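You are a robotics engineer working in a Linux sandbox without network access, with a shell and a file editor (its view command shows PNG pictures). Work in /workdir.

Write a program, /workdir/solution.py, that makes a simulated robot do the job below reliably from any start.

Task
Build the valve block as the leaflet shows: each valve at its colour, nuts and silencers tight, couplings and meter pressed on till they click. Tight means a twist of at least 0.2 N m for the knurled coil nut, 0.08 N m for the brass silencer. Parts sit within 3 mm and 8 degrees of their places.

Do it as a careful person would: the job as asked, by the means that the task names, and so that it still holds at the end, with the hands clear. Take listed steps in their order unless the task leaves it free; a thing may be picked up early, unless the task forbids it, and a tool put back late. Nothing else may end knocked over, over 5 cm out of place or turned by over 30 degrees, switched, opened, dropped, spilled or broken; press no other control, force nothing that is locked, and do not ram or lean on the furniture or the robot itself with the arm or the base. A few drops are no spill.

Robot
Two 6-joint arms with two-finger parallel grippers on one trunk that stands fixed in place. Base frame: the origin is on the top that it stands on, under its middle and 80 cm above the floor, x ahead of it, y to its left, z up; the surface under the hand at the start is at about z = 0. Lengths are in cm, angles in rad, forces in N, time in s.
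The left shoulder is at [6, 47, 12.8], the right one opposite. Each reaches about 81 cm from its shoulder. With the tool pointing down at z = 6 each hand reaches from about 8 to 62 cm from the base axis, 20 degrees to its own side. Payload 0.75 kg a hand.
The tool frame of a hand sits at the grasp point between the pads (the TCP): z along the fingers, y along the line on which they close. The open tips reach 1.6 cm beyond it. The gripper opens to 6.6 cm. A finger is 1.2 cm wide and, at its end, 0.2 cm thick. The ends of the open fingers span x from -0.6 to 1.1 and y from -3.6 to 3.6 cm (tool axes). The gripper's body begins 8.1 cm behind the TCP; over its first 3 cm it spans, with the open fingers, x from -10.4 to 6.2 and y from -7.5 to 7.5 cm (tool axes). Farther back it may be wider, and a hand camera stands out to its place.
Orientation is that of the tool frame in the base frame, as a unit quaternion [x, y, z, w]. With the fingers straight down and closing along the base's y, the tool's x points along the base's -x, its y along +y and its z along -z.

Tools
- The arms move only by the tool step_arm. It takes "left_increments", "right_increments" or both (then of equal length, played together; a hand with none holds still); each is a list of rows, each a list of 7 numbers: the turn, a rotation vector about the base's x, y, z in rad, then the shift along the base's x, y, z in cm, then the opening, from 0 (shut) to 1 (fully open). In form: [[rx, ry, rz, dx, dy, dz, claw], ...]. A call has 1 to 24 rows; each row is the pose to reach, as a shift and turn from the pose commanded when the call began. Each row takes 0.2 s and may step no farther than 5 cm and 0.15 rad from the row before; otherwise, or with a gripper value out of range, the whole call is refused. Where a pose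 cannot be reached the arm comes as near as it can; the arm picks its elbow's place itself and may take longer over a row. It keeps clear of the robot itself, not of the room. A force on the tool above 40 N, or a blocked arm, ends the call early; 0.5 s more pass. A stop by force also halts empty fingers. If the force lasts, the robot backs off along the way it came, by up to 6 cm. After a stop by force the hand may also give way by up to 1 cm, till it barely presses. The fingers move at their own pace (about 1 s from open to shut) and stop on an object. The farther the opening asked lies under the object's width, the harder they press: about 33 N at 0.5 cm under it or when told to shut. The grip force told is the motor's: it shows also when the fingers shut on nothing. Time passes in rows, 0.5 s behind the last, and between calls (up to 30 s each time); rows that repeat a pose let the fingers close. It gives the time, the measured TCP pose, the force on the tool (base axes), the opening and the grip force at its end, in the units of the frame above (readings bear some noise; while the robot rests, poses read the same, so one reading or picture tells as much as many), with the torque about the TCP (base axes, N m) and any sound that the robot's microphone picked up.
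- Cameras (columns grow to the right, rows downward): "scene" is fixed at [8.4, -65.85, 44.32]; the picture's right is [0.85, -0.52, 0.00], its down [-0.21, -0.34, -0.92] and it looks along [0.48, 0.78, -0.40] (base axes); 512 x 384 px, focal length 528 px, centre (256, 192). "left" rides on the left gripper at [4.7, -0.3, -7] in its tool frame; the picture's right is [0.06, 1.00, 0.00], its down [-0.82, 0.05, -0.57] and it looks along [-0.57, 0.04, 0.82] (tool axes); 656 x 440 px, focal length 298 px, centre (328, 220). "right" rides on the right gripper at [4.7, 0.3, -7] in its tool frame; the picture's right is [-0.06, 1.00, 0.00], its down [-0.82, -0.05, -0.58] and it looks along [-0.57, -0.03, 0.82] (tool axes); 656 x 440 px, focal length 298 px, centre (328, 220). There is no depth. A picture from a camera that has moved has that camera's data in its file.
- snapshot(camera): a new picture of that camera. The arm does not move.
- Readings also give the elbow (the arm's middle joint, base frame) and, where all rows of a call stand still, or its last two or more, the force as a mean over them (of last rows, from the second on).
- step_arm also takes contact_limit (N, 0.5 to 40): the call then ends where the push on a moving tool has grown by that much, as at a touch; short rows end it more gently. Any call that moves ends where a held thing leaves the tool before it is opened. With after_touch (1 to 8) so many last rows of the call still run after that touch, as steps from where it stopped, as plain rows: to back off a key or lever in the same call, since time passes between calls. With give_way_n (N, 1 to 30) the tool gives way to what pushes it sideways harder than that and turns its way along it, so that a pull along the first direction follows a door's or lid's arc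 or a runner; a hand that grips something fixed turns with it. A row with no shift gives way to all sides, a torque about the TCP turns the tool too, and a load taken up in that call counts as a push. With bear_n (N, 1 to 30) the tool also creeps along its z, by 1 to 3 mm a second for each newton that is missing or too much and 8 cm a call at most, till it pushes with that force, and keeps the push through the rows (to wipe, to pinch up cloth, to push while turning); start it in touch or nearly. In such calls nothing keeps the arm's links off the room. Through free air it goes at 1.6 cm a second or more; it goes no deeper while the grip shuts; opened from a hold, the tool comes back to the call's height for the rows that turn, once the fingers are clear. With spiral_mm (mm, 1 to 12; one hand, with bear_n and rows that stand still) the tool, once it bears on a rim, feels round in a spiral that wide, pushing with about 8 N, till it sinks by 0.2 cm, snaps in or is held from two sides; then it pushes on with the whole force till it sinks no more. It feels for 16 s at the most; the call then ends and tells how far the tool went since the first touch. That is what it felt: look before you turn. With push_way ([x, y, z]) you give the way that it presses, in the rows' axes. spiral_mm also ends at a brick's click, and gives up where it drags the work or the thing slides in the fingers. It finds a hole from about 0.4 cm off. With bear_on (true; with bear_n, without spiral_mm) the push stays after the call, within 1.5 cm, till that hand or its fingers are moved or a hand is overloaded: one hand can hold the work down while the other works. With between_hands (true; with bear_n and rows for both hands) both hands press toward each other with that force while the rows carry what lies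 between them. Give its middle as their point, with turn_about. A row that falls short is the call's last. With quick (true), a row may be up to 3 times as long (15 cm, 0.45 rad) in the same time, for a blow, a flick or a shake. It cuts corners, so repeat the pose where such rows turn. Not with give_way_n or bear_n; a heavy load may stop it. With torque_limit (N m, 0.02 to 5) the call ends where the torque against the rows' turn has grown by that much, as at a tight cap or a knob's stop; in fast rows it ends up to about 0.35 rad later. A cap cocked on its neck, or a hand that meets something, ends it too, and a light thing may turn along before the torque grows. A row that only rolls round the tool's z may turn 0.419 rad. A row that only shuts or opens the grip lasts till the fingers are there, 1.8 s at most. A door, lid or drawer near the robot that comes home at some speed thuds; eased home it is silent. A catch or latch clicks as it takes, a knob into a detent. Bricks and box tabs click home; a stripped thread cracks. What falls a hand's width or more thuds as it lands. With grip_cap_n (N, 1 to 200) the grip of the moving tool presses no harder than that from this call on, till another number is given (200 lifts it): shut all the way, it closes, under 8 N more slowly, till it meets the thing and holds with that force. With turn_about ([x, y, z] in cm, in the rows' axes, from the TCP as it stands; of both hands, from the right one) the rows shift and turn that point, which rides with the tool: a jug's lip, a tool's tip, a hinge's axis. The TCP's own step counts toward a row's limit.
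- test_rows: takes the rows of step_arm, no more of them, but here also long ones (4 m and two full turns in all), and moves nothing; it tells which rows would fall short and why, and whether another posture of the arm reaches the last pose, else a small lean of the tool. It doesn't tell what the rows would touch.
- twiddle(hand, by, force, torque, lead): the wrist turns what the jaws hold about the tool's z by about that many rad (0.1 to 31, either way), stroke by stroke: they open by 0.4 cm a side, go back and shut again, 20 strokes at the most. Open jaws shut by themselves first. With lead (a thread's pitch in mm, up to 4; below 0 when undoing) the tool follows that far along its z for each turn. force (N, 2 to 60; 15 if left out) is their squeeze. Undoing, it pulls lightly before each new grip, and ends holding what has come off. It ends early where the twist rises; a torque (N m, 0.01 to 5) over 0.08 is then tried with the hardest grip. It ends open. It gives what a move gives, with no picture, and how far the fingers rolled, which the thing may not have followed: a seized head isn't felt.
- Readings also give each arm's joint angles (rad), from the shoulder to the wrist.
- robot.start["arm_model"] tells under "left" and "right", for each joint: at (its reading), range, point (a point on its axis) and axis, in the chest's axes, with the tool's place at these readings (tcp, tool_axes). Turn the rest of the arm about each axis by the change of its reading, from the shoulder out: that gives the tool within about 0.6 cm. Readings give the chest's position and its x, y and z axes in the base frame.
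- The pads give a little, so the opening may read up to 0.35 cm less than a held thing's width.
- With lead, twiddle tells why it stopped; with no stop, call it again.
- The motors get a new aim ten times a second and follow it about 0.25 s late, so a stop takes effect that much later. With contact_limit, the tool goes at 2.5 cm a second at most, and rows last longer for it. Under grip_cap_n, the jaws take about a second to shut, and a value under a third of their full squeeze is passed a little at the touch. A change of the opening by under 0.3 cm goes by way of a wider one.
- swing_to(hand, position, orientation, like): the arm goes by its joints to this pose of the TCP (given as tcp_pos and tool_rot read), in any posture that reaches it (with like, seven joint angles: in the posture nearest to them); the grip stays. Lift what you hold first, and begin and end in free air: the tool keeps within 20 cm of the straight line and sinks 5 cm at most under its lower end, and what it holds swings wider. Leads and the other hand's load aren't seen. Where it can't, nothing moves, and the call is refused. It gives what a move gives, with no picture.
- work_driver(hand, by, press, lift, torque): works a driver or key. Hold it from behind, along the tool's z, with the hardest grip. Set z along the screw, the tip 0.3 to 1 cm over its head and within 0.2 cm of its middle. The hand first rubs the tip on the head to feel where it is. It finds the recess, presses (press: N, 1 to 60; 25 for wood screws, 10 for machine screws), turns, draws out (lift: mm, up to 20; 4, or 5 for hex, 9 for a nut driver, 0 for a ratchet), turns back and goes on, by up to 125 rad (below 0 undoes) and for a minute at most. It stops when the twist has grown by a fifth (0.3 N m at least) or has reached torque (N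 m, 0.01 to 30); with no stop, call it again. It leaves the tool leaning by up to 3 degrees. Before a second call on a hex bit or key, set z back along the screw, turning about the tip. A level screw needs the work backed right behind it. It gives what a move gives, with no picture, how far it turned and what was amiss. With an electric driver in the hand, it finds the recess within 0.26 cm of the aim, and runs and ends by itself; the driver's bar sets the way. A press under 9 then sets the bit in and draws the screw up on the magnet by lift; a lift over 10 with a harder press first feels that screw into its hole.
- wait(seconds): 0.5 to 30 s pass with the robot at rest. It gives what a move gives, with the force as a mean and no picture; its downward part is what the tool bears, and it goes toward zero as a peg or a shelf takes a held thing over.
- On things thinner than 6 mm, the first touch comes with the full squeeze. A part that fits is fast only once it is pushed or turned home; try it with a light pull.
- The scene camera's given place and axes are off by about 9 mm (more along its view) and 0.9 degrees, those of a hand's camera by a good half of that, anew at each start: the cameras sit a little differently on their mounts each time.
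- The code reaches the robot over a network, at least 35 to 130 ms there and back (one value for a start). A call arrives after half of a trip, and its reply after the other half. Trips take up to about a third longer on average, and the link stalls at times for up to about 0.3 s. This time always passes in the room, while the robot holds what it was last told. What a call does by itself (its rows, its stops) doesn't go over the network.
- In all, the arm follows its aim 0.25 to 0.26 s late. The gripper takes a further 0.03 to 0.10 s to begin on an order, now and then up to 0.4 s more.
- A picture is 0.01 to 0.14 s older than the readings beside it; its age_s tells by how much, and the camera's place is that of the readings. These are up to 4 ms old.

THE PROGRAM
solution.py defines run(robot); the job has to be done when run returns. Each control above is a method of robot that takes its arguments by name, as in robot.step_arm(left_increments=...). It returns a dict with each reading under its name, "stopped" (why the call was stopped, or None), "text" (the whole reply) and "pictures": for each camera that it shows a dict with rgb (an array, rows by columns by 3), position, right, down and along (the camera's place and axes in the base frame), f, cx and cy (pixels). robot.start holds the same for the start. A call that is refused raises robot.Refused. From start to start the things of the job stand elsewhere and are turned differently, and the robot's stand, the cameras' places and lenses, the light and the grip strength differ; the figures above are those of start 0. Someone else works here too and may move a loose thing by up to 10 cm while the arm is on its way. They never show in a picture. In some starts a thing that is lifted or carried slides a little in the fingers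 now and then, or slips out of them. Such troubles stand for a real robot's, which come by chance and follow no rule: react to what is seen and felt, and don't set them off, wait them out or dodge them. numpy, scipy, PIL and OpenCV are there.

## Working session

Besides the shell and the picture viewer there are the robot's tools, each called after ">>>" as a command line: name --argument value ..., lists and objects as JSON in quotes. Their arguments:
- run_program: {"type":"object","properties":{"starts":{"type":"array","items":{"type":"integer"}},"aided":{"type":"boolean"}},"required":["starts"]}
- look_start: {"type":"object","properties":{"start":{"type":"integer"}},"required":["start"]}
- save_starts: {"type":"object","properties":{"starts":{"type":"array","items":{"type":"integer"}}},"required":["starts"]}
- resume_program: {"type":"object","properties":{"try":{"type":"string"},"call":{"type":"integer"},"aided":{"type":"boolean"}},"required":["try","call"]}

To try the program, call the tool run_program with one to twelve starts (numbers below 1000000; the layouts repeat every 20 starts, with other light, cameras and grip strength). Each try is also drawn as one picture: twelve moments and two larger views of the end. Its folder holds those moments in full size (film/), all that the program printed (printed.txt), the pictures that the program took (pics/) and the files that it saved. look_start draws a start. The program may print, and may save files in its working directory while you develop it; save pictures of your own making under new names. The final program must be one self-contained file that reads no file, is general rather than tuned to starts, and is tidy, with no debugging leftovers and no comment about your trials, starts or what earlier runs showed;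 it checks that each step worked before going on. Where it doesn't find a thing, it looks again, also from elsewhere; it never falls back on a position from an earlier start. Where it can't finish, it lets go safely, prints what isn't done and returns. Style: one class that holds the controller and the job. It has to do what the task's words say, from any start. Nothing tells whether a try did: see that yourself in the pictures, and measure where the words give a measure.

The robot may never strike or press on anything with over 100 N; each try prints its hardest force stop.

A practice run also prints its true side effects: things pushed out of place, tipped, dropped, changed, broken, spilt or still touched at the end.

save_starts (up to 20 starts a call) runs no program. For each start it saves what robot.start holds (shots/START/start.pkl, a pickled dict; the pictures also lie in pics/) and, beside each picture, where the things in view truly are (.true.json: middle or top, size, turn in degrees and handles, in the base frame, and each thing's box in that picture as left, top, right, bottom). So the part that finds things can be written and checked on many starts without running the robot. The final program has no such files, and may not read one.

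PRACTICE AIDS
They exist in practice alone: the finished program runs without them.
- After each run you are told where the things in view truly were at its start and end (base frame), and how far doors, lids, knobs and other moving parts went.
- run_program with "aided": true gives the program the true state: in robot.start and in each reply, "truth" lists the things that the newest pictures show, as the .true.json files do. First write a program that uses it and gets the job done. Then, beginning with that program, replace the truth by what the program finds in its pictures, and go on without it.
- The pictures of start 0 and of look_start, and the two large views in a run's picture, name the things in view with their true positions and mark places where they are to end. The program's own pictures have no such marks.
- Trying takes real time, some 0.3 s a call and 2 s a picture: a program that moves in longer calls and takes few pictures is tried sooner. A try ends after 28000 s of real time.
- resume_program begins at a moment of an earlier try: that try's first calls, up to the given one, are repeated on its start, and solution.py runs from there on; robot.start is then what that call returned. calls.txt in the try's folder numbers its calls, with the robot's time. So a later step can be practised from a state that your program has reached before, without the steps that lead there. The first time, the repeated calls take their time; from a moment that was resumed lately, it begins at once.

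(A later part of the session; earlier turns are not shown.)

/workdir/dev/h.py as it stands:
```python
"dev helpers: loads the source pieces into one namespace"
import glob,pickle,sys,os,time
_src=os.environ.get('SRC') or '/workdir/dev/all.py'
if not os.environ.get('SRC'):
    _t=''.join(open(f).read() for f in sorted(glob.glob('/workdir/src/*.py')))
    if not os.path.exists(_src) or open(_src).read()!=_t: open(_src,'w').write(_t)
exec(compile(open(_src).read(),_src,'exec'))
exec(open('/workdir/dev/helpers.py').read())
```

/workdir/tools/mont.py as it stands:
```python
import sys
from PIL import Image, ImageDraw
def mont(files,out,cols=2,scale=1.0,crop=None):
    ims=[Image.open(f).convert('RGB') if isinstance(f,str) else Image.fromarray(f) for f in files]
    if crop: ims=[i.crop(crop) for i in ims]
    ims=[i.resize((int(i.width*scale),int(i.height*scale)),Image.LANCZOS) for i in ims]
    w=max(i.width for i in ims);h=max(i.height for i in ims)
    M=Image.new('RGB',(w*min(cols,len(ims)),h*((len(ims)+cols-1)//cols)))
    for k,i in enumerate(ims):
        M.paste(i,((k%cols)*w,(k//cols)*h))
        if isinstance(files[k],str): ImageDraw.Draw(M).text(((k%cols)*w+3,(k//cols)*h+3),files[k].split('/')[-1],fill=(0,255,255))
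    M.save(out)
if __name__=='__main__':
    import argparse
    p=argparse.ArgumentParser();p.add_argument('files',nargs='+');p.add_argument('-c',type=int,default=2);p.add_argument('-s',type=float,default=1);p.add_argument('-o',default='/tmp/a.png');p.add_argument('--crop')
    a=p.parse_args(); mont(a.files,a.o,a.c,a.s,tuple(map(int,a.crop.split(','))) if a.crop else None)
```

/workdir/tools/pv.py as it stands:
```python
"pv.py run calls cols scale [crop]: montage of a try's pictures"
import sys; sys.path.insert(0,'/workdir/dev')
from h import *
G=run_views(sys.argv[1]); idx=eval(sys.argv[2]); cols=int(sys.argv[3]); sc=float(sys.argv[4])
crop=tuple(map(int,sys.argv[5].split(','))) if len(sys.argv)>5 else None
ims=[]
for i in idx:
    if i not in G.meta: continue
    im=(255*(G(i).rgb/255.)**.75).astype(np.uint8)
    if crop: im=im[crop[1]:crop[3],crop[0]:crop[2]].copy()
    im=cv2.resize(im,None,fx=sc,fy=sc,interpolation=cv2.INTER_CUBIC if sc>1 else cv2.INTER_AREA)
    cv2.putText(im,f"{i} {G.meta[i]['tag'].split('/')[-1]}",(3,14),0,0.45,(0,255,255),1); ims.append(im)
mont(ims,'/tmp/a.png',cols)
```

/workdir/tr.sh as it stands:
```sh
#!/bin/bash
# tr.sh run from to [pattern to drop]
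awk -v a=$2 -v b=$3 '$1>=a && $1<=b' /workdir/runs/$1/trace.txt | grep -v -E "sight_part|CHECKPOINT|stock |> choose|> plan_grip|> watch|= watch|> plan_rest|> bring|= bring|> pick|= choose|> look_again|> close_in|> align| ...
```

```bash
cd /workdir; cat src/h_work.py; cat mk.sh dev/wrap.py
```

```text
    # ------------------------------------------------------------ taking and putting down

    def close_in(self, hand, kind, frame, level, grip, width):
        """Centres the open fingers on a part by eye, shuts them and checks the hold."""
        tool = frame @ grip
        for last in (False, False, True):
            self.settle(hand, tool)
            view = self.look(hand)
            for starts in (np.zeros((1, 3)), np.vstack([np.zeros(3), ring(0.6, 0, corners=6)])):
                found = max((fit_resting(view, kind, at(*start) @ frame @ at(yaw=spin * DEG), level, (14, 8, 4, 3, 2))
                             for start in starts for spin in kind.spins), key=lambda found: found.score)
                if found.score > 0.55:
                    break
            self.note("close", found.score, found.pose)
            if found.score < 0.33:
                raise Setback("it isn't between the fingers")
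            middle = apply(found.pose, kind.middle)
            turn = 0 if kind.round else twist(frame, found.pose)[2]
            shift = at(*middle, turn) @ at(*-apply(frame, kind.middle))
            frame, tool = shift @ frame, shift @ tool
            miss = twist(np.eye(4), inv(view.tool) @ tool)
            if last or np.all(np.abs(miss[2:]) < [5 * DEG, 0.16 if kind.torque else 0.3, 0.35, 0.25]):
                break
        if np.any(np.abs(miss[3:]) > [0.6, 0.9, 0.5]):
            raise Setback("the fingers don't get round it")
        self.set_fingers(hand, 0)
        if not -0.5 < self.width(hand) - width < 0.3:
            self.set_fingers(hand, width + 2)
            raise Setback("the fingers didn't get hold of it")
        spin = twist(np.eye(4), inv(frame) @ found.pose)[2] if len(kind.spins) > 1 else 0
        return SimpleNamespace(kind=kind, pose=at(miss[3], 0, miss[5]) @ inv(grip) @ at(yaw=spin), width=self.width(hand))

    def pick(self, seat):
        """Picks up a part for a seat. Gives the hand, and whether the part can go straight there."""
        self.base[2, 3] = inv(self.bench)[2, 3]
        part = self.choose(seat)
        for looks in range(4):
            plan = self.plan_grip(part, seat)
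            hand, frame = plan.hand, self.base @ part.place
            standoff = frame @ plan.grip @ at(z=-STANDOFF)
            way = twist(self.tool(hand), standoff)
            hand.opening = plan.opening
            if looks and norm(way[3:]) < 2.5 and norm(way[:3]) < 20 * DEG:
                break
            self.travel(hand, standoff)
            if looks < 3:
                self.look_again(hand, part)
        tool = frame @ plan.grip
        self.move(hand, self.reading_for(hand, tool @ at(z=-2.6)), pace=1.5)
        self.settle(hand, tool @ at(z=-2.6), 0.25, 0.5, 2)
        self.move(hand, self.reading_for(hand, tool), pace=1)
        self.failed_grips.append(inv(self.base) @ tool)
        hand.held = self.close_in(hand, part.kind, frame, part.level, plan.grip, plan.width)
        self.loose = [other for other in self.loose if other is not part]
        self.failed_grips.pop()
        self.lift(hand, 4.5)
        return hand, plan.direct

    def check_hold(self, hand, view):
        """Sees whether the held part has slid across the pads, along the fingers, or turned between them."""
        kind, held, fixed = hand.held.kind, hand.held.pose, 0.002
        spin = 0.02 if not kind.round or len(kind.spins) > 1 else fixed / 4
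        sight, axes = [(view, inv(hand.camera), view.hidden)], pose(held[:3, :3].T, kind.middle)

        def rated(doubt, turn, across, along, start):
            found = fit(sight, kind.model, held, [fixed / 4, turn, spin, across, 0.1, along], (14, 8, 4, 3, 2), start @ held, axes)
            needless = turn > fixed and abs(twist(held, found.pose)[1]) < 3 * DEG
            return found.score - doubt - needless, found.pose

        fits = [rated(0, fixed / 4, 0.3, fixed, np.eye(4))]
        fits += [rated(0.03, fixed / 4, fixed, 0.3, at(z=slid)) for slid in (0, 0.45)]
        fits += [rated(0.08, 0.1, 0.3, 0.3, pose((0, lean * DEG, 0), UP * (PADS + 0.2)) @ at(z=-PADS)) for lean in (0, -14, 14)]
        score, found = max(fits, key=lambda option: option[0])
        if score > 0.33:
            hand.held.pose = found

    def watch(self, hand, search=False):
        """Measures the held part and the manifold in one picture; gives that, and whether it showed the manifold."""
        view = self.look(hand)
        self.check_hold(hand, view)
        view.hidden = view.hidden | silhouette(view, hand.held.kind.model, inv(hand.camera) @ hand.held.pose, 4)
        return view, self.follow_manifold(view, search)

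    def release(self, hand, height=STANDOFF):
        hand.held = None
        self.set_fingers(hand, self.width(hand) + 1.5, rows=3)
        self.lift(hand, height)

    def put_down(self, hand, seat):
        """Puts the held part on a free spot, for the other hand or for a better grip."""
        kind = hand.held.kind
        for _ in range(4):
            frame = self.plan_rest(hand, seat)
            level = foot_of(kind, frame)
            self.travel(hand, self.drawn_in(hand, raised(frame @ inv(hand.held.pose) @ at(-2), 7)))
            spot = SimpleNamespace(kind=kind, place=inv(self.base) @ frame, level=level, stands=True, merit=1)
            view, _ = self.watch(hand)
            if norm((self.base @ spot.place - frame)[:2, 3]) > 1.5:
                continue
            area = np.vstack([ring(radius, level, *frame[:2, 3]) for radius in np.linspace(0.3, kind.width / 2 + 0.3, 5)])
            pixels = in_sight(view, area[outside(BLOCK, area) > 0.8])
            if len(pixels) < 10 or likeness(view, "bench", pixels[None]).mean() > 0.8:
                break
            self.ruled_out.append(spot)
        else:
            raise Setback("there is no free spot for it")
        turn = pose(frame[:3, :3])
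        tool = at(*frame[:2, 3]) @ turn @ inv(hand.held.pose)
        tool = raised(tool, level + 0.08 - self.lowest(hand, tool))
        self.move(hand, self.reading_for(hand, raised(tool, 3.5)), self.reading_for(hand, raised(tool, 1.3)), pace=2)
        self.settle(hand, raised(tool, 1.3), 0.2, 0.4, 2)
        self.move(hand, self.reading_for(hand, tool), pace=0.6)
        if self.tool(hand)[2, 3] > tool[2, 3] + 0.2:
            self.settle(hand, tool, 0.5, 0.2, 1)
        spot.stands = tilt_of(frame) < 60 * DEG
        spot.place = inv(self.base) @ (at(*frame[:2, 3], level, yaw_of(frame)) if spot.stands else frame)
        self.loose.append(spot)
        self.release(hand)

    # ------------------------------------------------------------ fitting

    def held_pose(self, hand):
        return self.tool(hand) @ hand.held.pose

    def refind_manifold(self, hand):
        """Looks for the manifold from farther off, as it has been moved."""
        for stance in ((0, 15, 0, 30), (-50, 15, 0, 32), (0, 25, -20, 36)):
            view = self.view_of(hand, (-2, 0, 0), *stance)
            if self.follow_manifold(view, search=True):
                return
        raise Setback("the manifold isn't in sight")

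    def align(self, hand, goal):
        """Brings the held part to a pose over the manifold, by eye."""
        for _ in range(4):
            self.settle(hand, goal @ inv(hand.held.pose), 0.1, 0.25, 3)
            self.watch(hand)
            if self.askew(hand) or norm((self.held_pose(hand) - goal)[:2, 3]) < 0.12:
                return

    @staticmethod
    def askew(hand):
        """Whether the held part has turned between the pads."""
        return hand.held.pose[2, 2] > -np.cos(6 * DEG)

    def feel_for_peg(self, hand, seat, hover, spiral):
        """Lowers the held part onto its peg, and feels round where it lands on the rim; tells whether it went on."""
        self.move(hand, self.reading_for(hand, raised(hover, -1.05) @ inv(hand.held.pose)), pace=0.4)
        if seat.kind.torque:
            self.bear(hand, 6)
        groping = self.held_pose(hand)[2, 3] > seat.peg - 0.3
        if groping:
            self.bear(hand, 6, np.zeros((2, 6)), spiral_mm=spiral)
        self.watch(hand)
        foot = self.held_pose(hand)[:3, 3]
        if self.clicked or foot[2] < seat.peg - 0.22 and norm(foot[:2] - seat.place[:2]) < 0.45:
            if groping and not self.askew(hand):
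                self.settle(hand, raised(hover, foot[2] - hover[2, 3]) @ inv(hand.held.pose), 0.15, 0.3, 2)
            return True
        caught = not self.move(hand, self.shouldered(hand, hand.angles, 1.2), pace=0.4, contact_limit=11)
        return caught and seat.kind.torque > 0

    def start_on_peg(self, hand, seat):
        """Carries the held part to its peg and feels it on; tells whether that worked."""
        self.clicked, self.at_seat = False, True
        for _ in range(3):
            goal = self.plan_seating(hand, seat, inv(hand.held.pose))[1]
            if goal is None:
                return False
            hover = raised(goal, seat.peg + 0.4 - seat.place[2])
            self.travel(hand, self.overhead(hand, hover @ inv(hand.held.pose)))
            before = self.tool(hand)
            if not self.watch(hand, search=True)[1]:
                self.refind_manifold(hand)
            elif norm((self.tool(hand) - before)[:3, 3]) < 1.5:
                break
        for spiral in (3, 5, 5) if seat.kind.torque else (4, 6, 6):
            if not self.askew(hand):
                tool = hover @ inv(hand.held.pose)
                self.move(hand, self.reading_for(hand, self.drawn_in(hand, raised(tool, 1.5))), pace=2.5)
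                self.move(hand, self.reading_for(hand, raised(tool, 0.2)), pace=1)
                self.align(hand, hover)
            if self.askew(hand):
                break
            if self.feel_for_peg(hand, seat, hover, spiral):
                return True
            self.lift(hand, max(0.5, seat.peg + 0.6 - self.held_pose(hand)[2, 3]))
        return False

    def slide_home(self, hand, seat):
        """Slides the held part down its stud, and wiggles it over the dowel where it catches."""
        low = max(seat.place[2] + 0.1, DOWEL_TOP - 0.55)
        for stop in [DOWEL_TOP + 0.4] * 2 * (low < DOWEL_TOP) + [low] * 2:
            frame = self.held_pose(hand)
            if frame[2, 3] > stop + 0.25:
                tool = at(*seat.place[:2], 0, 0 if seat.kind.keyed else yaw_of(frame)) @ inv(hand.held.pose)
                heights = np.linspace(frame[2, 3], stop, 2 + int((frame[2, 3] - stop) / 1.8))[1:]
                self.move(hand, *(self.reading_for(hand, raised(tool, height)) for height in heights), pace=0.7,
                          contact_limit=20)
                self.watch(hand)
        for wiggle in (3, 7):
            frame = self.held_pose(hand)
            if frame[2, 3] < low + 0.3:
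                break
            turns = wiggle * DEG * np.sin(np.arange(12) * np.pi / 5) * (np.arange(12) < 10)
            self.bear(hand, 5, np.outer(turns - seat.kind.keyed * yaw_of(frame), np.eye(6)[2]))
            self.watch(hand)
        return True

    def press_home(self, hand, seat):
        """Presses the held part on, ever harder, till it clicks."""
        for force in (10, 13, 16):
            if not self.clicked:
                self.bear(hand, force)
        return self.clicked

    def regrip(self, hand, seat, frame):
        """Takes hold of a part that is on its peg, from above it."""
        kind, tool = seat.kind, self.tool(hand)
        grip = self.grip_on(kind, np.arctan2(-tool[0, 1], tool[1, 1]) - yaw_of(frame) if kind.round else 0)
        grip = raised(grip, max(0, 0.15 - kind.tips))
        height = tool[2, 3] - (frame @ grip)[2, 3]
        if height > 3.2:
            self.move(hand, self.reading_for(hand, raised(frame @ grip, 2.2)), pace=2)
        if height > 1.2:
            self.settle(hand, raised(frame @ grip, 1.8), 0.25, 0.5, 3)
            self.move(hand, self.reading_for(hand, frame @ grip), pace=1)
        hand.held = self.close_in(hand, kind, frame, frame[2, 3], grip, kind.width)

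    def follow_peg(self, hand, seat):
        """Shifts the job's frame to where the held part shows its peg to be."""
        self.base = at(*seat.place[:2] - self.held_pose(hand)[:2, 3]) @ self.base

    def wind_back(self, hand, seat, height):
        """Lets go of a threaded part, rolls the wrist back and takes hold again."""
        self.follow_peg(hand, seat)
        hand.held = None
        self.set_fingers(hand, seat.kind.width + 1.4)
        if seat.place[2] < 1:
            self.lift(hand, 2.5)
        self.roll(hand, -STROKE - self.rolled(hand), 0.41)
        self.regrip(hand, seat, at(*seat.place[:2], height))

    def tighten(self, hand, needed):
        """Turns on in small steps while the torque grows; tells whether the part is tight then."""
        torques = []
        while len(torques) < 8 and self.rolled(hand) < STROKE + 0.05:
            self.roll(hand, 0.04 + 0.25 * needed, 0.05, still=3)
            torques.append(self.twisting(hand) - IDLE_TORQUE)
            if len(torques) > 1 and (np.mean(torques[-2:]) > needed + 0.03 or max(torques[-2:]) < 0.025):
                break
        return len(torques) > 1 and np.mean(torques[-3 if len(torques) == 8 else -2:]) > needed

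    def screw_home(self, hand, seat):
        """Screws the held part down stroke by stroke; tells whether it is tight."""
        kind = seat.kind
        height = np.clip(self.held_pose(hand)[2, 3], seat.place[2], seat.peg - 0.44)
        for _ in range(12):
            start = self.rolled(hand)
            pace = 0.3 if height > seat.place[2] + 0.2 else 0.2
            for _ in range(4):
                if self.roll(hand, STROKE - self.rolled(hand), pace, torque_limit=0.04 + 0.55 * kind.torque):
                    break
                if self.tighten(hand, kind.torque):
                    self.follow_peg(hand, seat)
                    return True
                if self.rolled(hand) > STROKE - 0.5:
                    break
            height = max(seat.place[2], height - kind.pitch * (self.rolled(hand) - start) / (2 * np.pi))
            self.wind_back(hand, seat, height)
        return False

    def inspect(self, hand, seat):
        """From above a seat, the pose in which a part sits on its peg; None where there is none."""
        kind, view = seat.kind, self.look(hand)
        clear, hidden = view.hidden, silhouette(view, kind.model, inv(view.camera) @ at(*seat.place), 6)
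        view.hidden = clear | hidden
        self.follow_manifold(view)
        spin = 0.05 if not kind.round or len(kind.spins) > 1 else 0.0005
        heights = np.arange(seat.place[2], seat.peg - 0.2, 0.5)
        screens = [shape for shape in self.scene[1:] if shape.planes is not None
                   and norm((shape.points.mean(0) - seat.place)[:2]) < 7 and shape.points[:, 2].max() > seat.place[2] + 0.1]
        guesses = [at(*seat.place[:2], height, turn * DEG) for height in heights for turn in kind.spins]
        fits = [fit([(view, inv(view.camera), clear)], kind.model + placed(screens, inv(guess), 0), guess,
                    [0.002, 0.002, spin, 0.006, 0.006, 0.3], (6, 4, 2)) for guess in guesses]
        found = max(fits, key=lambda found: found.score - 0.01 * found.pose[2, 3])
        self.note("inspect", found.score, found.pose)
        return found.pose if found.score > 0.33 and found.pose[2, 3] > seat.place[2] - 0.45 else None

    def return_to(self, seat):
        """Takes an empty hand over a seat. Gives the hand and the pose of the part on the peg, if there is one."""
        hand = self.hands_for(seat)[0]
        spins = [0, np.pi / 2, -np.pi / 2] if seat.kind is METER else [0]
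        grip = min((self.grip_on(seat.kind, spin) for spin in spins), key=lambda grip: self.plan_seating(hand, seat, grip)[0])
        goal = self.plan_seating(hand, seat, grip)[1]
        if goal is None:
            raise Setback("no hand reaches the seat")
        hand.opening = min(seat.kind.width + 1.4, FULL_OPENING)
        self.travel(hand, self.overhead(hand, goal @ grip))
        if not self.follow_manifold(self.look(hand), search=True):
            self.refind_manifold(hand)
        self.travel(hand, self.overhead(hand, goal @ grip))
        return hand, self.inspect(hand, seat)

    def bring(self, seat):
        """Gets a loose part onto a seat's peg, putting it down on the way as often as need be."""
        for _ in range(7):
            hand, direct = self.pick(seat)
            if direct and self.start_on_peg(hand, seat):
                return hand
            self.put_down(hand, seat)
        raise Setback("it doesn't go on")

    @staticmethod
    def is_home(seat, frame):
        return frame[2, 3] < seat.place[2] + 0.27 and (seat.kind.round or abs(yaw_of(frame)) < 7 * DEG)

    def fill(self, seat):
        """Fits the part of one seat and checks it; tells whether that was done."""
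        kind = seat.kind
        drive_home = self.screw_home if kind.torque else self.press_home if kind.clicks else self.slide_home
        self.at_seat, self.failed_grips, fast = False, [], False
        for _ in range(9):
            on_peg = False
            try:
                hand, frame = self.return_to(seat) if self.at_seat else (None, None)
                if frame is None:
                    self.at_seat = fast = False
                    hand = self.bring(seat)
                if not (fast and self.is_home(seat, frame)):
                    on_peg = True
                    if not hand.held:
                        self.regrip(hand, seat, frame)
                    fast = drive_home(hand, seat)
                    self.release(hand)
                    frame = self.inspect(hand, seat)
                if frame is None:
                    raise Setback("it isn't to be seen on its peg")
                if not (fast and self.is_home(seat, frame)):
                    raise Setback("it isn't home")
                self.scene = self.scene + placed(kind.model, at(*seat.place, yaw_of(frame)), 0.5)
                return True
            except (Setback, self.robot.Refused) as trouble:
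                print(f"{kind.name}: {trouble}")
                self.let_go(seat, on_peg)
        return False

    def let_go(self, seat, on_peg):
        """Frees the hands after a setback; a part that is being carried is put down first."""
        for hand in self.hands:
            if hand.held and not on_peg:
                with suppress(Setback, self.robot.Refused):
                    self.put_down(hand, seat)
            if not hand.parked:
                with suppress(Setback, self.robot.Refused):
                    self.release(hand)

    def run(self):
        try:
            self.take_stock(self.calibrate())
            while self.seats and self.fill(self.seats[0]):
                print(f"{self.seats.pop(0).kind.name} fitted")
        except (Setback, self.robot.Refused) as trouble:
            print(trouble)
        for hand in self.hands:
            with suppress(Setback, self.robot.Refused):
                if not hand.parked:
                    self.park(hand)
        print("Not done: " + ", ".join(seat.kind.name for seat in self.seats) if self.seats else "The valve block is built.")


def run(robot):
    ValveBlockJob(robot).run()
#!/bin/bash
# usage: mk.sh [resume.pkl] [stop_at]
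cd /workdir
{ cat src/*.py
  echo; echo "RESUME = $( [ -n "$1" ] && [ "$1" != - ] && echo "'/workdir/runs/$1.pkl'" || echo None )"
  echo "STOP_AT = ${2:-2400}"; echo "JOBS = ${JOBS:-dict()}"
  echo "TRACED = 'calibrate take_stock search choose look_again sight_part plan_grip plan_rest close_in pick watch release put_down refind_manifold align start_on_peg feel_for_peg slide_home press_home regrip wind_back tighten screw_home inspect return_to bring fill let_go park'.split()"
  cat dev/wrap.py; } > solution.py
python -c "import ast;ast.parse(open('/workdir/solution.py').read())"


# ================================================================ development wrapper
import pickle, time, traceback, os
np.set_printoptions(precision=2, suppress=True, linewidth=220)
ALL_KINDS = {k.name: k for k in [GASKET, *VALVES.values(), COIL, NUT, COUPLING, SILENCER, METER]}
class Pk(pickle.Pickler):
    def persistent_id(p, o):
        if isinstance(o, SimpleNamespace) and any(o is k for k in ALL_KINDS.values()): return ('kind', o.name)
        if isinstance(o, Shape): return ('shape', tuple(o))
        if isinstance(o, Seat): return ('seat', o.kind.name, o.place)
class Up(pickle.Unpickler):
    def persistent_load(p, i):
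        return ALL_KINDS[i[1]] if i[0] == 'kind' else Shape(*i[1]) if i[0] == 'shape' else next(s for s in SEATS if s.kind.name == i[1] and s.place == i[2])
class Proxy:
    def __init__(p, robot): p.robot = robot; p.start = robot.start; p.Refused = robot.Refused; p.n = 0; p.last = robot.start; p.t = 0
    def __getattr__(p, name):
        def f(**k):
            p.n += 1
            if p.t > STOP_AT + 150: raise SystemExit
            r = getattr(p.robot, name)(**k); p.last = r; p.t = r.get('t', p.t); return r
        return f
def brief(o):
    if isinstance(o, np.ndarray):
        if o.shape == (4, 4):
            f = o @ pose((0, np.pi, 0)) if o[2, 2] < -.5 else o
            return f"<{o[0,3]:.2f} {o[1,3]:.2f} {o[2,3]:.2f} y{yaw_of(f)/DEG:.0f} t{tilt_of(f)/DEG:.1f}>"
        return str(o) if o.size < 7 else f'arr{o.shape}'
    if isinstance(o, Seat): return f'{o.kind.name}@{o.place}'
    if isinstance(o, (float, np.floating)): return f'{o:.2f}'
    if isinstance(o, (tuple, list)): return '(' + ', '.join(map(brief, o[:6])) + (')' if len(o) < 7 else f', ..{len(o)})')
    if isinstance(o, SimpleNamespace):
        if hasattr(o, 'name'): return o.name
        if hasattr(o, 'image'): return f'view{getattr(o, "n", "")}'
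        return '{' + ' '.join(f'{k}={brief(v)}' for k, v in vars(o).items() if k not in ('edges', 'information')) + '}'
    return str(o)
class Dev(ValveBlockJob):
    def __init__(s, robot, resume=None):
        s.out = open('trace.txt', 'w', buffering=1); s.depth = 0; s.log = []; s.stack = []; robot = Proxy(robot)
        super().__init__(robot) if not resume else None
        s.summary = []; job = JOBS.get(int(os.getcwd().split('start')[-1]))
        if job and not resume: s.seats = [SEATS[i] for i in job]
        if resume:
            d = Up(open(resume, 'rb')).load(); robot.n = d.pop('n'); vars(s).update(d); s.robot = robot; s.resumed = True
    def say(s, *a): print(f'{s.robot.n:4d} {s.robot.t:6.1f} ' + ' ' * s.depth + ' '.join(map(str, a)), file=s.out)
    def note(s, *a): s.say('  note', *map(brief, a))
    def checkpoint(s, name):
        d = {k: v for k, v in vars(s).items() if k not in ('robot', 'out', 'log', 'depth', 'stack')}
        d['reply'] = {k: v for k, v in s.reply.items() if k != 'pictures'}; d['n'] = s.robot.n
        Pk(open(name + '.pkl', 'wb')).dump(d); s.say('CHECKPOINT', name, s.robot.n)
    def calibrate(s):
        return [] if getattr(s, 'resumed', False) else super().calibrate()
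    def take_stock(s, views):
        if not views: return
        seats = s.seats
        if not s.summary and not s.loose: s.seats = list(SEATS)
        super().take_stock(views); s.seats = seats
        for p in s.loose: s.say('   stock', p.kind.name, brief(s.base @ p.place), brief(p.merit), p.level)
    def fill(s, seat):
        s.checkpoint(f'c{SEATS.index(seat)}'); s.save()
        if s.robot.t > STOP_AT: return False
        t, n = s.robot.t, s.robot.n
        try: ok = super().fill(seat)
        except Exception:
            ok = False; print(traceback.format_exc()[-500:]); s.say(traceback.format_exc()); s.let_go(seat, True)
        s.summary.append(f"{seat.kind.name[:3]}{s.robot.t - t:.0f}{'' if ok else 'FAIL'}")
        return True
    def step(s, hand, rows, **o):
        try: return super().step(hand, rows, **o)
        finally:
            r = s.reply; n = hand.name
            extra = [l for l in r['text'].split('\n') if not l.startswith(('left', 'right', 'chest', 't:', 'stopped'))]
            s.say('step', n[0], len(rows), o or '', brief(s.tool(hand)), 'F', r[n + '_ft_force'], 'Mz', r[n + '_moment'][2], 'w', r[n + '_grip_width'], 'q6 %.2f/%.2f' % (hand.angles[5], hand.aim[5]), r['stopped'] or '', extra or '')
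    def look(s, hand):
        v = super().look(hand); v.n = s.robot.n
        T = s.robot.last.get('truth')
        s.log.append(dict(n=v.n, hand=hand.name, focal=v.focal, centre=v.centre, angles=v.angles, width=v.width, tool=v.tool, camera=v.camera, eye=hand.camera, white=hand.white, base=s.base.copy(), truth=T, tag='/'.join(s.stack[-2:]), left=len(s.seats), held=hand.held and (hand.held.kind.name, hand.held.pose)))
        return v
    def watch(s, hand, search=False):
        b = s.base.copy(); t = s.tool(hand); r = super().watch(hand, search); P = s.held_pose(hand)
        s.say('  held', brief(hand.held.pose), 'part at', brief(P), 'drift', (s.tool(hand) - t)[:3, 3], s.true(hand.held.kind, P)); return r
    def true(s, kind, P):
        c = apply(inv(s.base) @ P, kind.middle); key = {'nut': 'nut', 'coil': 'solenoid coil'}.get(kind.name, kind.name)
        T = [t for t in s.robot.last.get('truth') or [] if key in t['name']]
        if not T: return ''
        t = min(T, key=lambda t: norm(t['centre'] - c)); return f"TRUE {t['centre']} y{t['yaw']} t{t['tilt']} foot {t['foot_top_z'][0] - 4.5:.2f}"
    def missing(s, kind): return max(0, super().missing(kind))
    def choose(s, seat):
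        part = super().choose(seat)
        return min((p for p in s.loose if p.kind is seat.kind), key=lambda p: (p.stands, p is not part)) if JOBS and not any(p.merit == 1 for p in s.loose if p.kind is seat.kind) else part
    def save(s):
        pickle.dump(dict(views=s.log, start={k: v for k, v in s.robot.start.items() if k != 'pictures'}), open('views.pkl', 'wb'))
def traced(name):
    inner = getattr(Dev, name)
    def f(s, *a, **k):
        s.say('>', name, *map(brief, a)); s.depth += 1; s.stack.append(name); t = time.process_time()
        try:
            r = inner(s, *a, **k); t = time.process_time() - t
            if r is not None: s.say('=', name, brief(r), f'[{t:.1f}s]' if t > 1 else '')
            return r
        except Exception as e: s.say('!', name, repr(e)); raise
        finally: s.depth -= 1; s.stack.pop()
    setattr(Dev, name, f)
for _n in TRACED:
    if hasattr(Dev, _n): traced(_n)
def run(robot):
    s = Dev(robot, RESUME)
    import builtins, resource
    def quiet(*a):
        s.say('PRINT', *a)
        if not str(a[0]).endswith('fitted'): builtins.print(f'{s.robot.n}', *a)
    globals()['print'] = lambda *a, **k: builtins.print(*a, **k) if k else quiet(*a)
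    try: s.run()
    except SystemExit: builtins.print('CUT OFF')
    except Exception: traceback.print_exc(); s.say(traceback.format_exc())
    finally: s.save(); builtins.print(' '.join(s.summary), 'cpu', round(time.process_time()), 'MB', resource.getrusage(0).ru_maxrss // 1024)
```

```bash
cd /workdir; sed -n 72,86p src/f_job.py; ./tr.sh 018_start312 975 1000 | cut -c1-230; echo; ./tr.sh 018_start311 1215 1236 | cut -c1-230
```

```text
    def listen(self, reply):
        self.clicked |= "snap" in str(reply.get("heard"))

    def note_pose(self, hand, tool, near):
        angles = inverse(hand.arm, tool, near)
        angles = near if angles is None else angles
        hand.slack = (hand.slack - (angles - hand.angles)).clip(-PLAY / 2, PLAY / 2)
        hand.angles = angles

    def tool(self, hand, angles=None):
        """Where the hand truly is, in the manifold's frame."""
        angles = hand.angles if angles is None else angles
        return self.base @ forward(hand.arm, angles + hand.errors[:6])[0] @ pose(hand.errors[6:9], hand.errors[9:])

    def angles_for(self, hand, tool):
 976 1381.2 step l 6 <7.64 21.96 18.12 y12 t14.9> F [-6.4, 8.7, -4.3] Mz -0.07 w 6.6 q6 0.92/0.90 
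 978 1382.9 step l 4 <-0.98 17.83 18.08 y13 t1.2> F [0.2, -0.2, -3.7] Mz 0.0 w 6.6 q6 1.04/1.01 
 980 1384.4 step l 4 <-10.77 14.78 18.72 y13 t0.3> F [4.6, -11.0, 3.1] Mz 0.01 w 6.6 q6 1.27/1.23 
 981 1384.4 = plan_grip {cost=0.29 hand=right grip=<0.04 -0.04 2.75 y-45 t0.0> direct=True width=1.60 opening=3.60} 
 981 1384.4 > park left
 982 1388.0 step l 9 <-13.77 43.53 21.15 y12 t2.2> F [3.9, -3.9, 2.4] Mz 0.04 w 6.6 q6 0.54/0.50 
 983 1390.6 step r 10 <4.63 -14.92 6.13 y-17 t0.5> F [1.2, 0.5, 3.6] Mz -0.04 w 3.6 q6 1.32/1.33 
 984 1390.6 = plan_grip {cost=0.36 hand=right grip=<0.04 -0.03 2.75 y-30 t0.0> direct=True width=1.60 opening=3.60} 
 985 1392.3 step r 3 <4.71 -14.79 2.98 y-9 t0.6> F [0.8, 1.3, 4.1] Mz 0.0 w 3.6 q6 1.18/1.18 
 986 1393.1 step r 1 <4.74 -14.72 2.91 y-9 t0.3> F [0.2, 0.8, 2.9] Mz 0.03 w 3.6 q6 1.18/1.19 
 987 1394.5 step r 4 <4.86 -14.61 0.58 y-9 t0.1> F [0.8, 1.3, 4.0] Mz -0.05 w 3.6 q6 1.18/1.18 
 988 1394.5 note close 0.52 <4.85 -14.51 -2.18 y23 t1.6>
 989 1396.2 step r 1 <4.86 -14.63 0.55 y-9 t0.2> F [0.3, 1.3, 6.1] Mz 0.04 w 1.43 q6 1.17/1.18 
 989 1396.2 = close_in {kind=silencer pose=<-0.03 -0.00 2.81 y-32 t0.0> width=1.43} 
 990 1398.0 step r 6 <4.81 -14.79 4.74 y-9 t0.3> F [0.7, 0.8, -5.9] Mz -0.03 w 1.43 q6 1.17/1.19 
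 990 1398.0 = pick (right, True) [2.6s]
 990 1398.0 > start_on_peg right silencer@(-4.1, -11.8, 0)
 991 1400.0 step r 7 <-4.02 -11.64 11.75 y0 t0.3> F [2.7, 6.3, -1.6] Mz 0.0 w 1.43 q6 1.32/1.33 
 992 1400.0 held <-0.17 0.02 3.06 y-32 t20.8> part at <-3.91 -11.65 8.64 y32 t21.1> drift [-0.07 -0.04 -0.05] TRUE [19.1, -18.6, 15.0] y108.0 t0 foot 9.00
 992 1400.0 = start_on_peg False 
 992 1400.0 > put_down right silencer@(-4.1, -11.8, 0)
 992 1400.0 = plan_rest <6.44 -22.58 -2.18 y47 t0.0> 
 993 1403.4 step r 12 <9.27 -21.89 7.17 y15 t21.2> F [0.4, 0.3, 2.4] Mz 0.06 w 1.43 q6 0.37/0.37 
 994 1403.4 held <-0.18 -0.03 3.06 y-32 t20.8> part at <8.38 -22.15 4.23 y47 t0.3> drift [ 0. -0.01 -0.02] TRUE [29.4, -31.5, 10.4] y120.0 t21 foot 4.10
 995 1405.2 step r 5 <7.16 -22.33 2.08 y15 t21.0> F [1.4, 0.7, 3.0] Mz 0.06 w 1.43 q6 0.36/0.37 
 996 1406.3 step r 3 <7.13 -22.36 0.74 y15 t21.2> F [0.1, 0.7, 6.4] Mz 0.01 w 1.43 q6 0.35/0.36 
 997 1407.7 step r 3 <7.11 -22.38 0.66 y15 t21.0> F [1.8, 0.0, 2.6] Mz -0.02 w 2.92 q6 0.35/0.36 
 998 1410.0 step r 8 <6.89 -22.56 5.91 y15 t21.5> F [0.3, 0.5, -7.1] Mz -0.05 w 2.92 q6 0.38/0.39 
 998 1410.0 = plan_grip {cost=0.38 hand=right grip=<0.04 -0.03 2.75 y-30 t0.0> direct=True width=1.60 opening=3.60} 
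 999 1412.3 step r 8 <6.50 -22.40 6.29 y18 t0.3> F [0.8, 0.2, 3.7] Mz -0.01 w 3.62 q6 0.52/0.53 
1000 1412.3 = plan_grip {cost=0.04 hand=right grip=<0.04 -0.03 2.75 y-30 t0.0> direct=True width=1.60 opening=3.60} 

1215 1704.3 step r 6 <1.06 -11.87 2.83 y96 t1.4> F [-0.2, -0.1, 0.2] Mz 0.2 w 1.4 q6 -0.73/-0.69 
1216 1706.1 step r 6 <1.06 -11.85 2.83 y93 t1.4> F [1.4, 0.5, 1.4] Mz 0.18 w 1.4 q6 -0.66/-0.63 
1216 1706.1 = tighten True 
1216 1706.1 = screw_home True 
1217 1707.5 step r 3 <1.05 -11.73 2.83 y92 t1.3> F [-3.1, -2.8, -0.4] Mz 0.0 w 2.92 q6 -0.65/-0.63 
1218 1709.7 step r 8 <1.01 -11.76 8.13 y92 t1.2> F [0.1, 0.7, -6.3] Mz 0.04 w 2.92 q6 -0.64/-0.63 
1218 1709.7 > inspect right silencer@(1.1, -11.8, 0)
1220 1709.7 note inspect 0.61 <1.10 -11.80 0.07 y-0 t0.0>
1220 1709.7 = inspect <1.10 -11.80 0.07 y-0 t0.0> 
1220 1709.7 = fill True [3.1s]
1220 1709.7 PRINT silencer fitted
1220 1709.7 > fill silencer@(-4.1, -11.8, 0)
1220 1709.7 = plan_grip {cost=8.01 hand=right grip=<-0.21 -0.21 2.71 y45 t20.0> direct=False width=1.60 opening=3.60} 
1221 1713.5 step r 11 <-1.67 -16.81 4.87 y66 t20.2> F [0.1, -0.3, 4.4] Mz 0.02 w 3.6 q6 -0.51/-0.53 
1222 1713.5 = plan_grip {cost=4.79 hand=right grip=<0.04 0.04 2.75 y45 t0.0> direct=True width=1.60 opening=3.60} 
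1223 1716.7 step r 10 <-0.92 -15.08 6.30 y75 t0.7> F [0.5, 0.4, 3.0] Mz -0.02 w 3.6 q6 -0.38/-0.37 
1224 1716.7 = plan_grip {cost=7.77 hand=right grip=<-0.09 -0.09 2.74 y45 t10.0> direct=False width=1.60 opening=3.60} 
1225 1719.4 step r 5 <-1.28 -15.22 3.32 y72 t10.5> F [5.8, 4.7, 1.0] Mz 0.06 w 3.6 q6 -0.43/-0.43 
1226 1721.0 step r 4 <-1.24 -15.08 1.51 y73 t10.7> F [1.1, 0.5, 4.2] Mz 0.05 w 3.64 q6 -0.47/-0.47 row 4 : the force on the tool passed its limit at 47 N (the readings are from after the sto
1227 1722.0 step r 1 <-1.22 -15.03 1.51 y73 t10.7> F [0.2, -0.4, 3.6] Mz 0.03 w 3.64 q6 -0.47/-0.47 row 1 : the force on the tool passed its limit at 52 N (the readings are from after the st
1228 1722.0 note close 0.73 <-1.18 -14.76 -2.20 y29 t0.6>
1229 1723.3 step r 1 <-1.21 -15.01 1.50 y73 t10.8> F [0.0, -0.5, 3.9] Mz 0.02 w 3.64 q6 -0.47/-0.47 row 1 : the force on the tool passed its limit at 50 N (the readings are from after the st
1230 1723.3 note close 0.75 <-1.17 -14.74 -2.20 y29 t0.4>
1231 1724.5 step r 1 <-1.18 -14.98 1.50 y74 t10.9> F [1.0, 0.0, 3.4] Mz 0.01 w 3.64 q6 -0.48/-0.48 row 1 : the force on the tool passed its limit at 48 N (the readings are from after the sto
1232 1724.5 note close 0.73 <-1.13 -14.71 -2.20 y31 t0.4>
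1232 1724.5 ! close_in Setback("the fingers don't get round it")
1232 1724.5 ! pick Setback("the fingers don't get round it")
1232 1724.5 ! bring Setback("the fingers don't get round it")
1232 1724.5 PRINT silencer: the fingers don't get round it
1232 1724.5 > let_go silencer@(-4.1, -11.8, 0) False
1233 1726.1 step r 3 <-0.92 -15.10 1.55 y73 t11.1> F [0.6, -4.3, 3.8] Mz -0.02 w 5.08 q6 -0.48/-0.48 ['stops so far: 4, the hardest at 52 N']
1234 1728.4 step r 8 <-1.12 -14.95 6.81 y73 t11.0> F [0.9, 0.3, -5.1] Mz 0.02 w 5.11 q6 -0.45/-0.45 ['stops so far: 4, the hardest at 52 N']
1234 1728.4 = plan_grip {cost=9.12 hand=right grip=<-0.09 -0.09 2.74 y45 t10.0> direct=False width=1.60 opening=3.60} 
1235 1730.0 step r 1 <-1.42 -15.60 6.26 y72 t10.6> F [4.5, 4.5, 1.2] Mz 0.04 w 3.64 q6 -0.45/-0.43 ['stops so far: 4, the hardest at 52 N']
1236 1730.0 ! plan_grip Setback('no hand can get at it')
1236 1730.0 ! pick Setback('no hand can get at it')
1236 1730.0 ! bring Setback('no hand can get at it')
1236 1730.0 PRINT silencer: no hand can get at it
1236 1730.0 > let_go silencer@(-4.1, -11.8, 0) False
```

```bash
cd /workdir; cat tr.sh hl.sh; ls runs | tail -15; python tools/pv.py 018_start312 "[989,992]" 2 1 0,0,656,440
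```

```text
#!/bin/bash
# tr.sh run from to [pattern to drop]
awk -v a=$2 -v b=$3 '$1>=a && $1<=b' /workdir/runs/$1/trace.txt | grep -v -E "sight_part|CHECKPOINT|stock |> choose|> plan_grip|> watch|= watch|> plan_rest|> bring|= bring|> pick|= choose|> look_again|> close_in|> align|> release${4:+|$4}" | sed -E 's/ +/ /g; s/; the commanded.*//; s/stopped in row/row/; s/\((left|right) hand\)//' | cut -c1-190
#!/bin/bash
# hl.sh run from to: the main lines only
awk -v a=$2 -v b=$3 '$1>=a && $1<=b' /workdir/runs/$1/trace.txt | grep -E "> fill|= plan_grip|= close_in|PRINT|= inspect|= start_on|= feel|= plan_rest|= press|= screw|> search|> refind${4:+|$4}" | sed -E 's/ +/ /g; s/kind=//; s/ opening=[0-9.]*//; s/hand=//; s/ width=/ w/; s/ \[[0-9.]*s\]//' | uniq -f2 | cut -c1-150
017_start212
017_start213
017_start216
018_start300
018_start302
018_start303
018_start305
018_start306
018_start308
018_start310
018_start311
018_start312
018_start313
018_start315
018_start319
```

View /tmp/a.png

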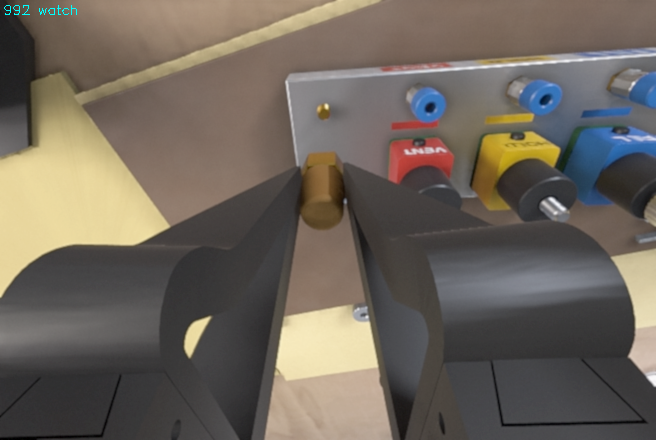

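```bash
cd /workdir; cat dev/h.py; cat dev/ck.py; cat /tmp/sub.py; ls tools; nproc
```

```text
"dev helpers: loads the source pieces into one namespace"
import glob,pickle,sys,os,time
_src=os.environ.get('SRC') or '/workdir/dev/all.py'
if not os.environ.get('SRC'):
    _t=''.join(open(f).read() for f in sorted(glob.glob('/workdir/src/*.py')))
    if not os.path.exists(_src) or open(_src).read()!=_t: open(_src,'w').write(_t)
exec(compile(open(_src).read(),_src,'exec'))
exec(open('/workdir/dev/helpers.py').read())
"loads a checkpoint into a job without a robot"
exec(open('/workdir/dev/h.py').read())
_w=open('/workdir/dev/wrap.py').read(); exec(_w[:_w.index('class Dev(')])
def job(run,c):
    d=Up(open(f'/workdir/runs/{run}/c{c}.pkl','rb')).load(); J=ValveBlockJob.__new__(ValveBlockJob); vars(J).update(d); J.failed_grips=[]; return J
def sub(f,a,b,n=1):
    p='/workdir/src/'+f; s=open(p).read(); assert s.count(a)>=1,(f,a); assert n!=1 or s.count(a)==1,(f,a,s.count(a)); open(p,'w').write(s.replace(a,b))
__pycache__
ba0.py
ba1.py
ba2.py
close.py
coil.py
col.py
col2.py
conv.py
d1.py
d2.py
d3.py
drift.py
f0.py
f1.py
f2.py
f3.py
feel.py
k5.py
k6.py
kin1.py
kin2.py
kin3.py
kin4.py
lay.py
lint.py
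m1.py
m2.py
m3.py
mont.py
n1.py
n2.py
n3.py
ortho.py
p0.py
p1.py
p2.py
plan.py
pv.py
reach.py
showlog.py
smoke.py
sv.py
t1.py
zoom.py
2
```

```bash
cd /workdir; cat dev/helpers.py; cat tools/k6.py | head -60; grep -h "held <" runs/018_start3*/trace.txt | head -3
```

```text
sys.path.insert(0,'/workdir/tools')
from mont import mont
np.set_printoptions(precision=2,suppress=True,linewidth=200)
def draw(view,frame,edges,sc=2,im=None,gamma=.7):
    if im is None: im=cv2.resize((255*(np.clip(view.image,0,255)/255.)**gamma).astype(np.uint8),None,fx=sc,fy=sc,interpolation=cv2.INTER_CUBIC)
    for u,e,w in zip(project(view,apply(frame,edges.points)),edges.miss,edges.sharp):
        cv2.circle(im,(int((u[0]+.5)*sc),int((u[1]+.5)*sc)),1,(0,255,0) if abs(e)<.9 and w>.3 else (255,0,255) if w>.3 else (0,120,255),-1)
    return im
def load(run): return pickle.load(open(f'/workdir/runs/{run}/log.pkl','rb'))
def views(run):
    D=load(run); V=[]
    for d in D['views']:
        v=SimpleNamespace(**d); v.image=v.image.astype(np.float32); v.hidden=silhouette(v,fingers(v.width),inv(v.eye),4); V.append(v)
    return D,V
NAMES={'valve gasket':GASKET,'solenoid coil':COIL,'knurled coil nut':NUT,'outlet coupling':COUPLING,'brass silencer':SILENCER,**{k.name:k for k in VALVES.values()}}
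KINDS={k.name:k for k in [*NAMES.values(),METER]}
def wviews(run):
    D,V=views(run); H={}
    for hand in('left','right'):
        G=np.vstack([colours_at(v,np.array([[x,y,0] for x in(-5.5,-3.5,-1.5,2.4) for y in(-9,-3,3,9)])) for v in V[:20] if v.hand==hand]); G=G[G.max(1)<235]
        H[hand]=SimpleNamespace(name=hand,white=np.median(G/G.mean(1,keepdims=True),0))
    for v in V: v.hand=H[v.hand]
    T={}
    for v in V:
        for t in v.truth or []:
            if not any(k[0]==t['name'] and norm(np.array(k[1])-t['centre'])<.8 for k in T): T[t['name'],tuple(t['centre'])]=t
    D['truth']=list(T.values())
    for t in D['truth']: t['c']=apply(D['base'],t['centre']); t['kind']=NAMES.get(t['name'],METER if 'meter' in t['name'] else None)
    return D,V
RUNS=sorted(r.split('/')[-1] for r in glob.glob('/workdir/runs/015_*'))
def run_views(run):
    "the views of a dev try, by call number"
    from PIL import Image
    d=f'/workdir/runs/{run}'; L=pickle.load(open(d+'/views.pkl','rb'))['views']
    calls=[int(l.split()[0]) for l in open(d+'/calls.txt') if 'snapshot' in l]
    files=sorted((f for f in glob.glob(d+'/pics/*.png') if int(f.split('/')[-1].split('_')[0])>0),key=lambda f:int(f.split('/')[-1].split('_')[0]))
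    F=dict(zip(calls[::-1],files[::-1])); M={m['n']:m for m in L}
    def get(n):
        v=SimpleNamespace(**M[n]); v.rgb=np.array(Image.open(F[n]).convert('RGB')); v.image=cv2.GaussianBlur(v.rgb.astype(np.float32),(0,0),.7)
        v.hand=SimpleNamespace(name=v.hand,white=v.white,camera=v.eye); v.hidden=silhouette(v,fingers(v.width),inv(v.eye),4); return v
    get.meta=M; return get
import sys; sys.path.insert(0,'/workdir/dev')
from h import *
for run in('012_start9','012_start29'):
  D=load(run)
  for hand in('left','right'):
    arm=D['arms'][hand]; T=[];L=[];Q=[]
    for c in D['calls']:
        if c['hand']!=hand: continue
        if c['opt'] or c['stopped']: break
        J=forward(arm,c['angles'])[1]; tau=J[:3].T@np.array(c['M'])+J[3:].T@np.array(c['F'])/100
        T.append(tau);L.append((c['angles']-c['aim'])/DEG);Q.append(c['angles'])
    T=np.array(T);L=np.array(L);Q=np.array(Q); print(run,hand,len(T))
    for j in range(6):
        A=np.c_[T[:,j],np.ones(len(T))]; k=np.linalg.lstsq(A,L[:,j],rcond=None)[0]; print('  j',j,'deg/Nm %.2f off %.2f resid %.3f sd lag %.3f  tau range %.2f %.2f'%(*k,np.std(A@k-L[:,j]),np.std(L[:,j]),T[:,j].min(),T[:,j].max()))
  59   78.9       held <0.24 -0.00 1.40 y-0 t0.0> part at <-0.00 5.68 9.10 y-0 t0.2> drift [ 0.04 -0.06  0.01] TRUE [35.0, 10.7, 14.0] y-90.0 t1 foot 9.10
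  63   81.8        held <0.26 -0.00 1.40 y-0 t0.0> part at <-0.08 6.05 7.60 y-0 t0.3> drift [-0.04 -0.01  0.02] TRUE [34.9, 11.0, 12.5] y-90.0 t1 foot 7.60
  65   83.6        held <0.26 -0.00 1.40 y-0 t0.0> part at <-0.01 6.08 6.47 y-0 t0.2> drift [-0.04 -0.04  0.02] TRUE [35.0, 11.0, 11.3] y-90.0 t1 foot 6.50
```

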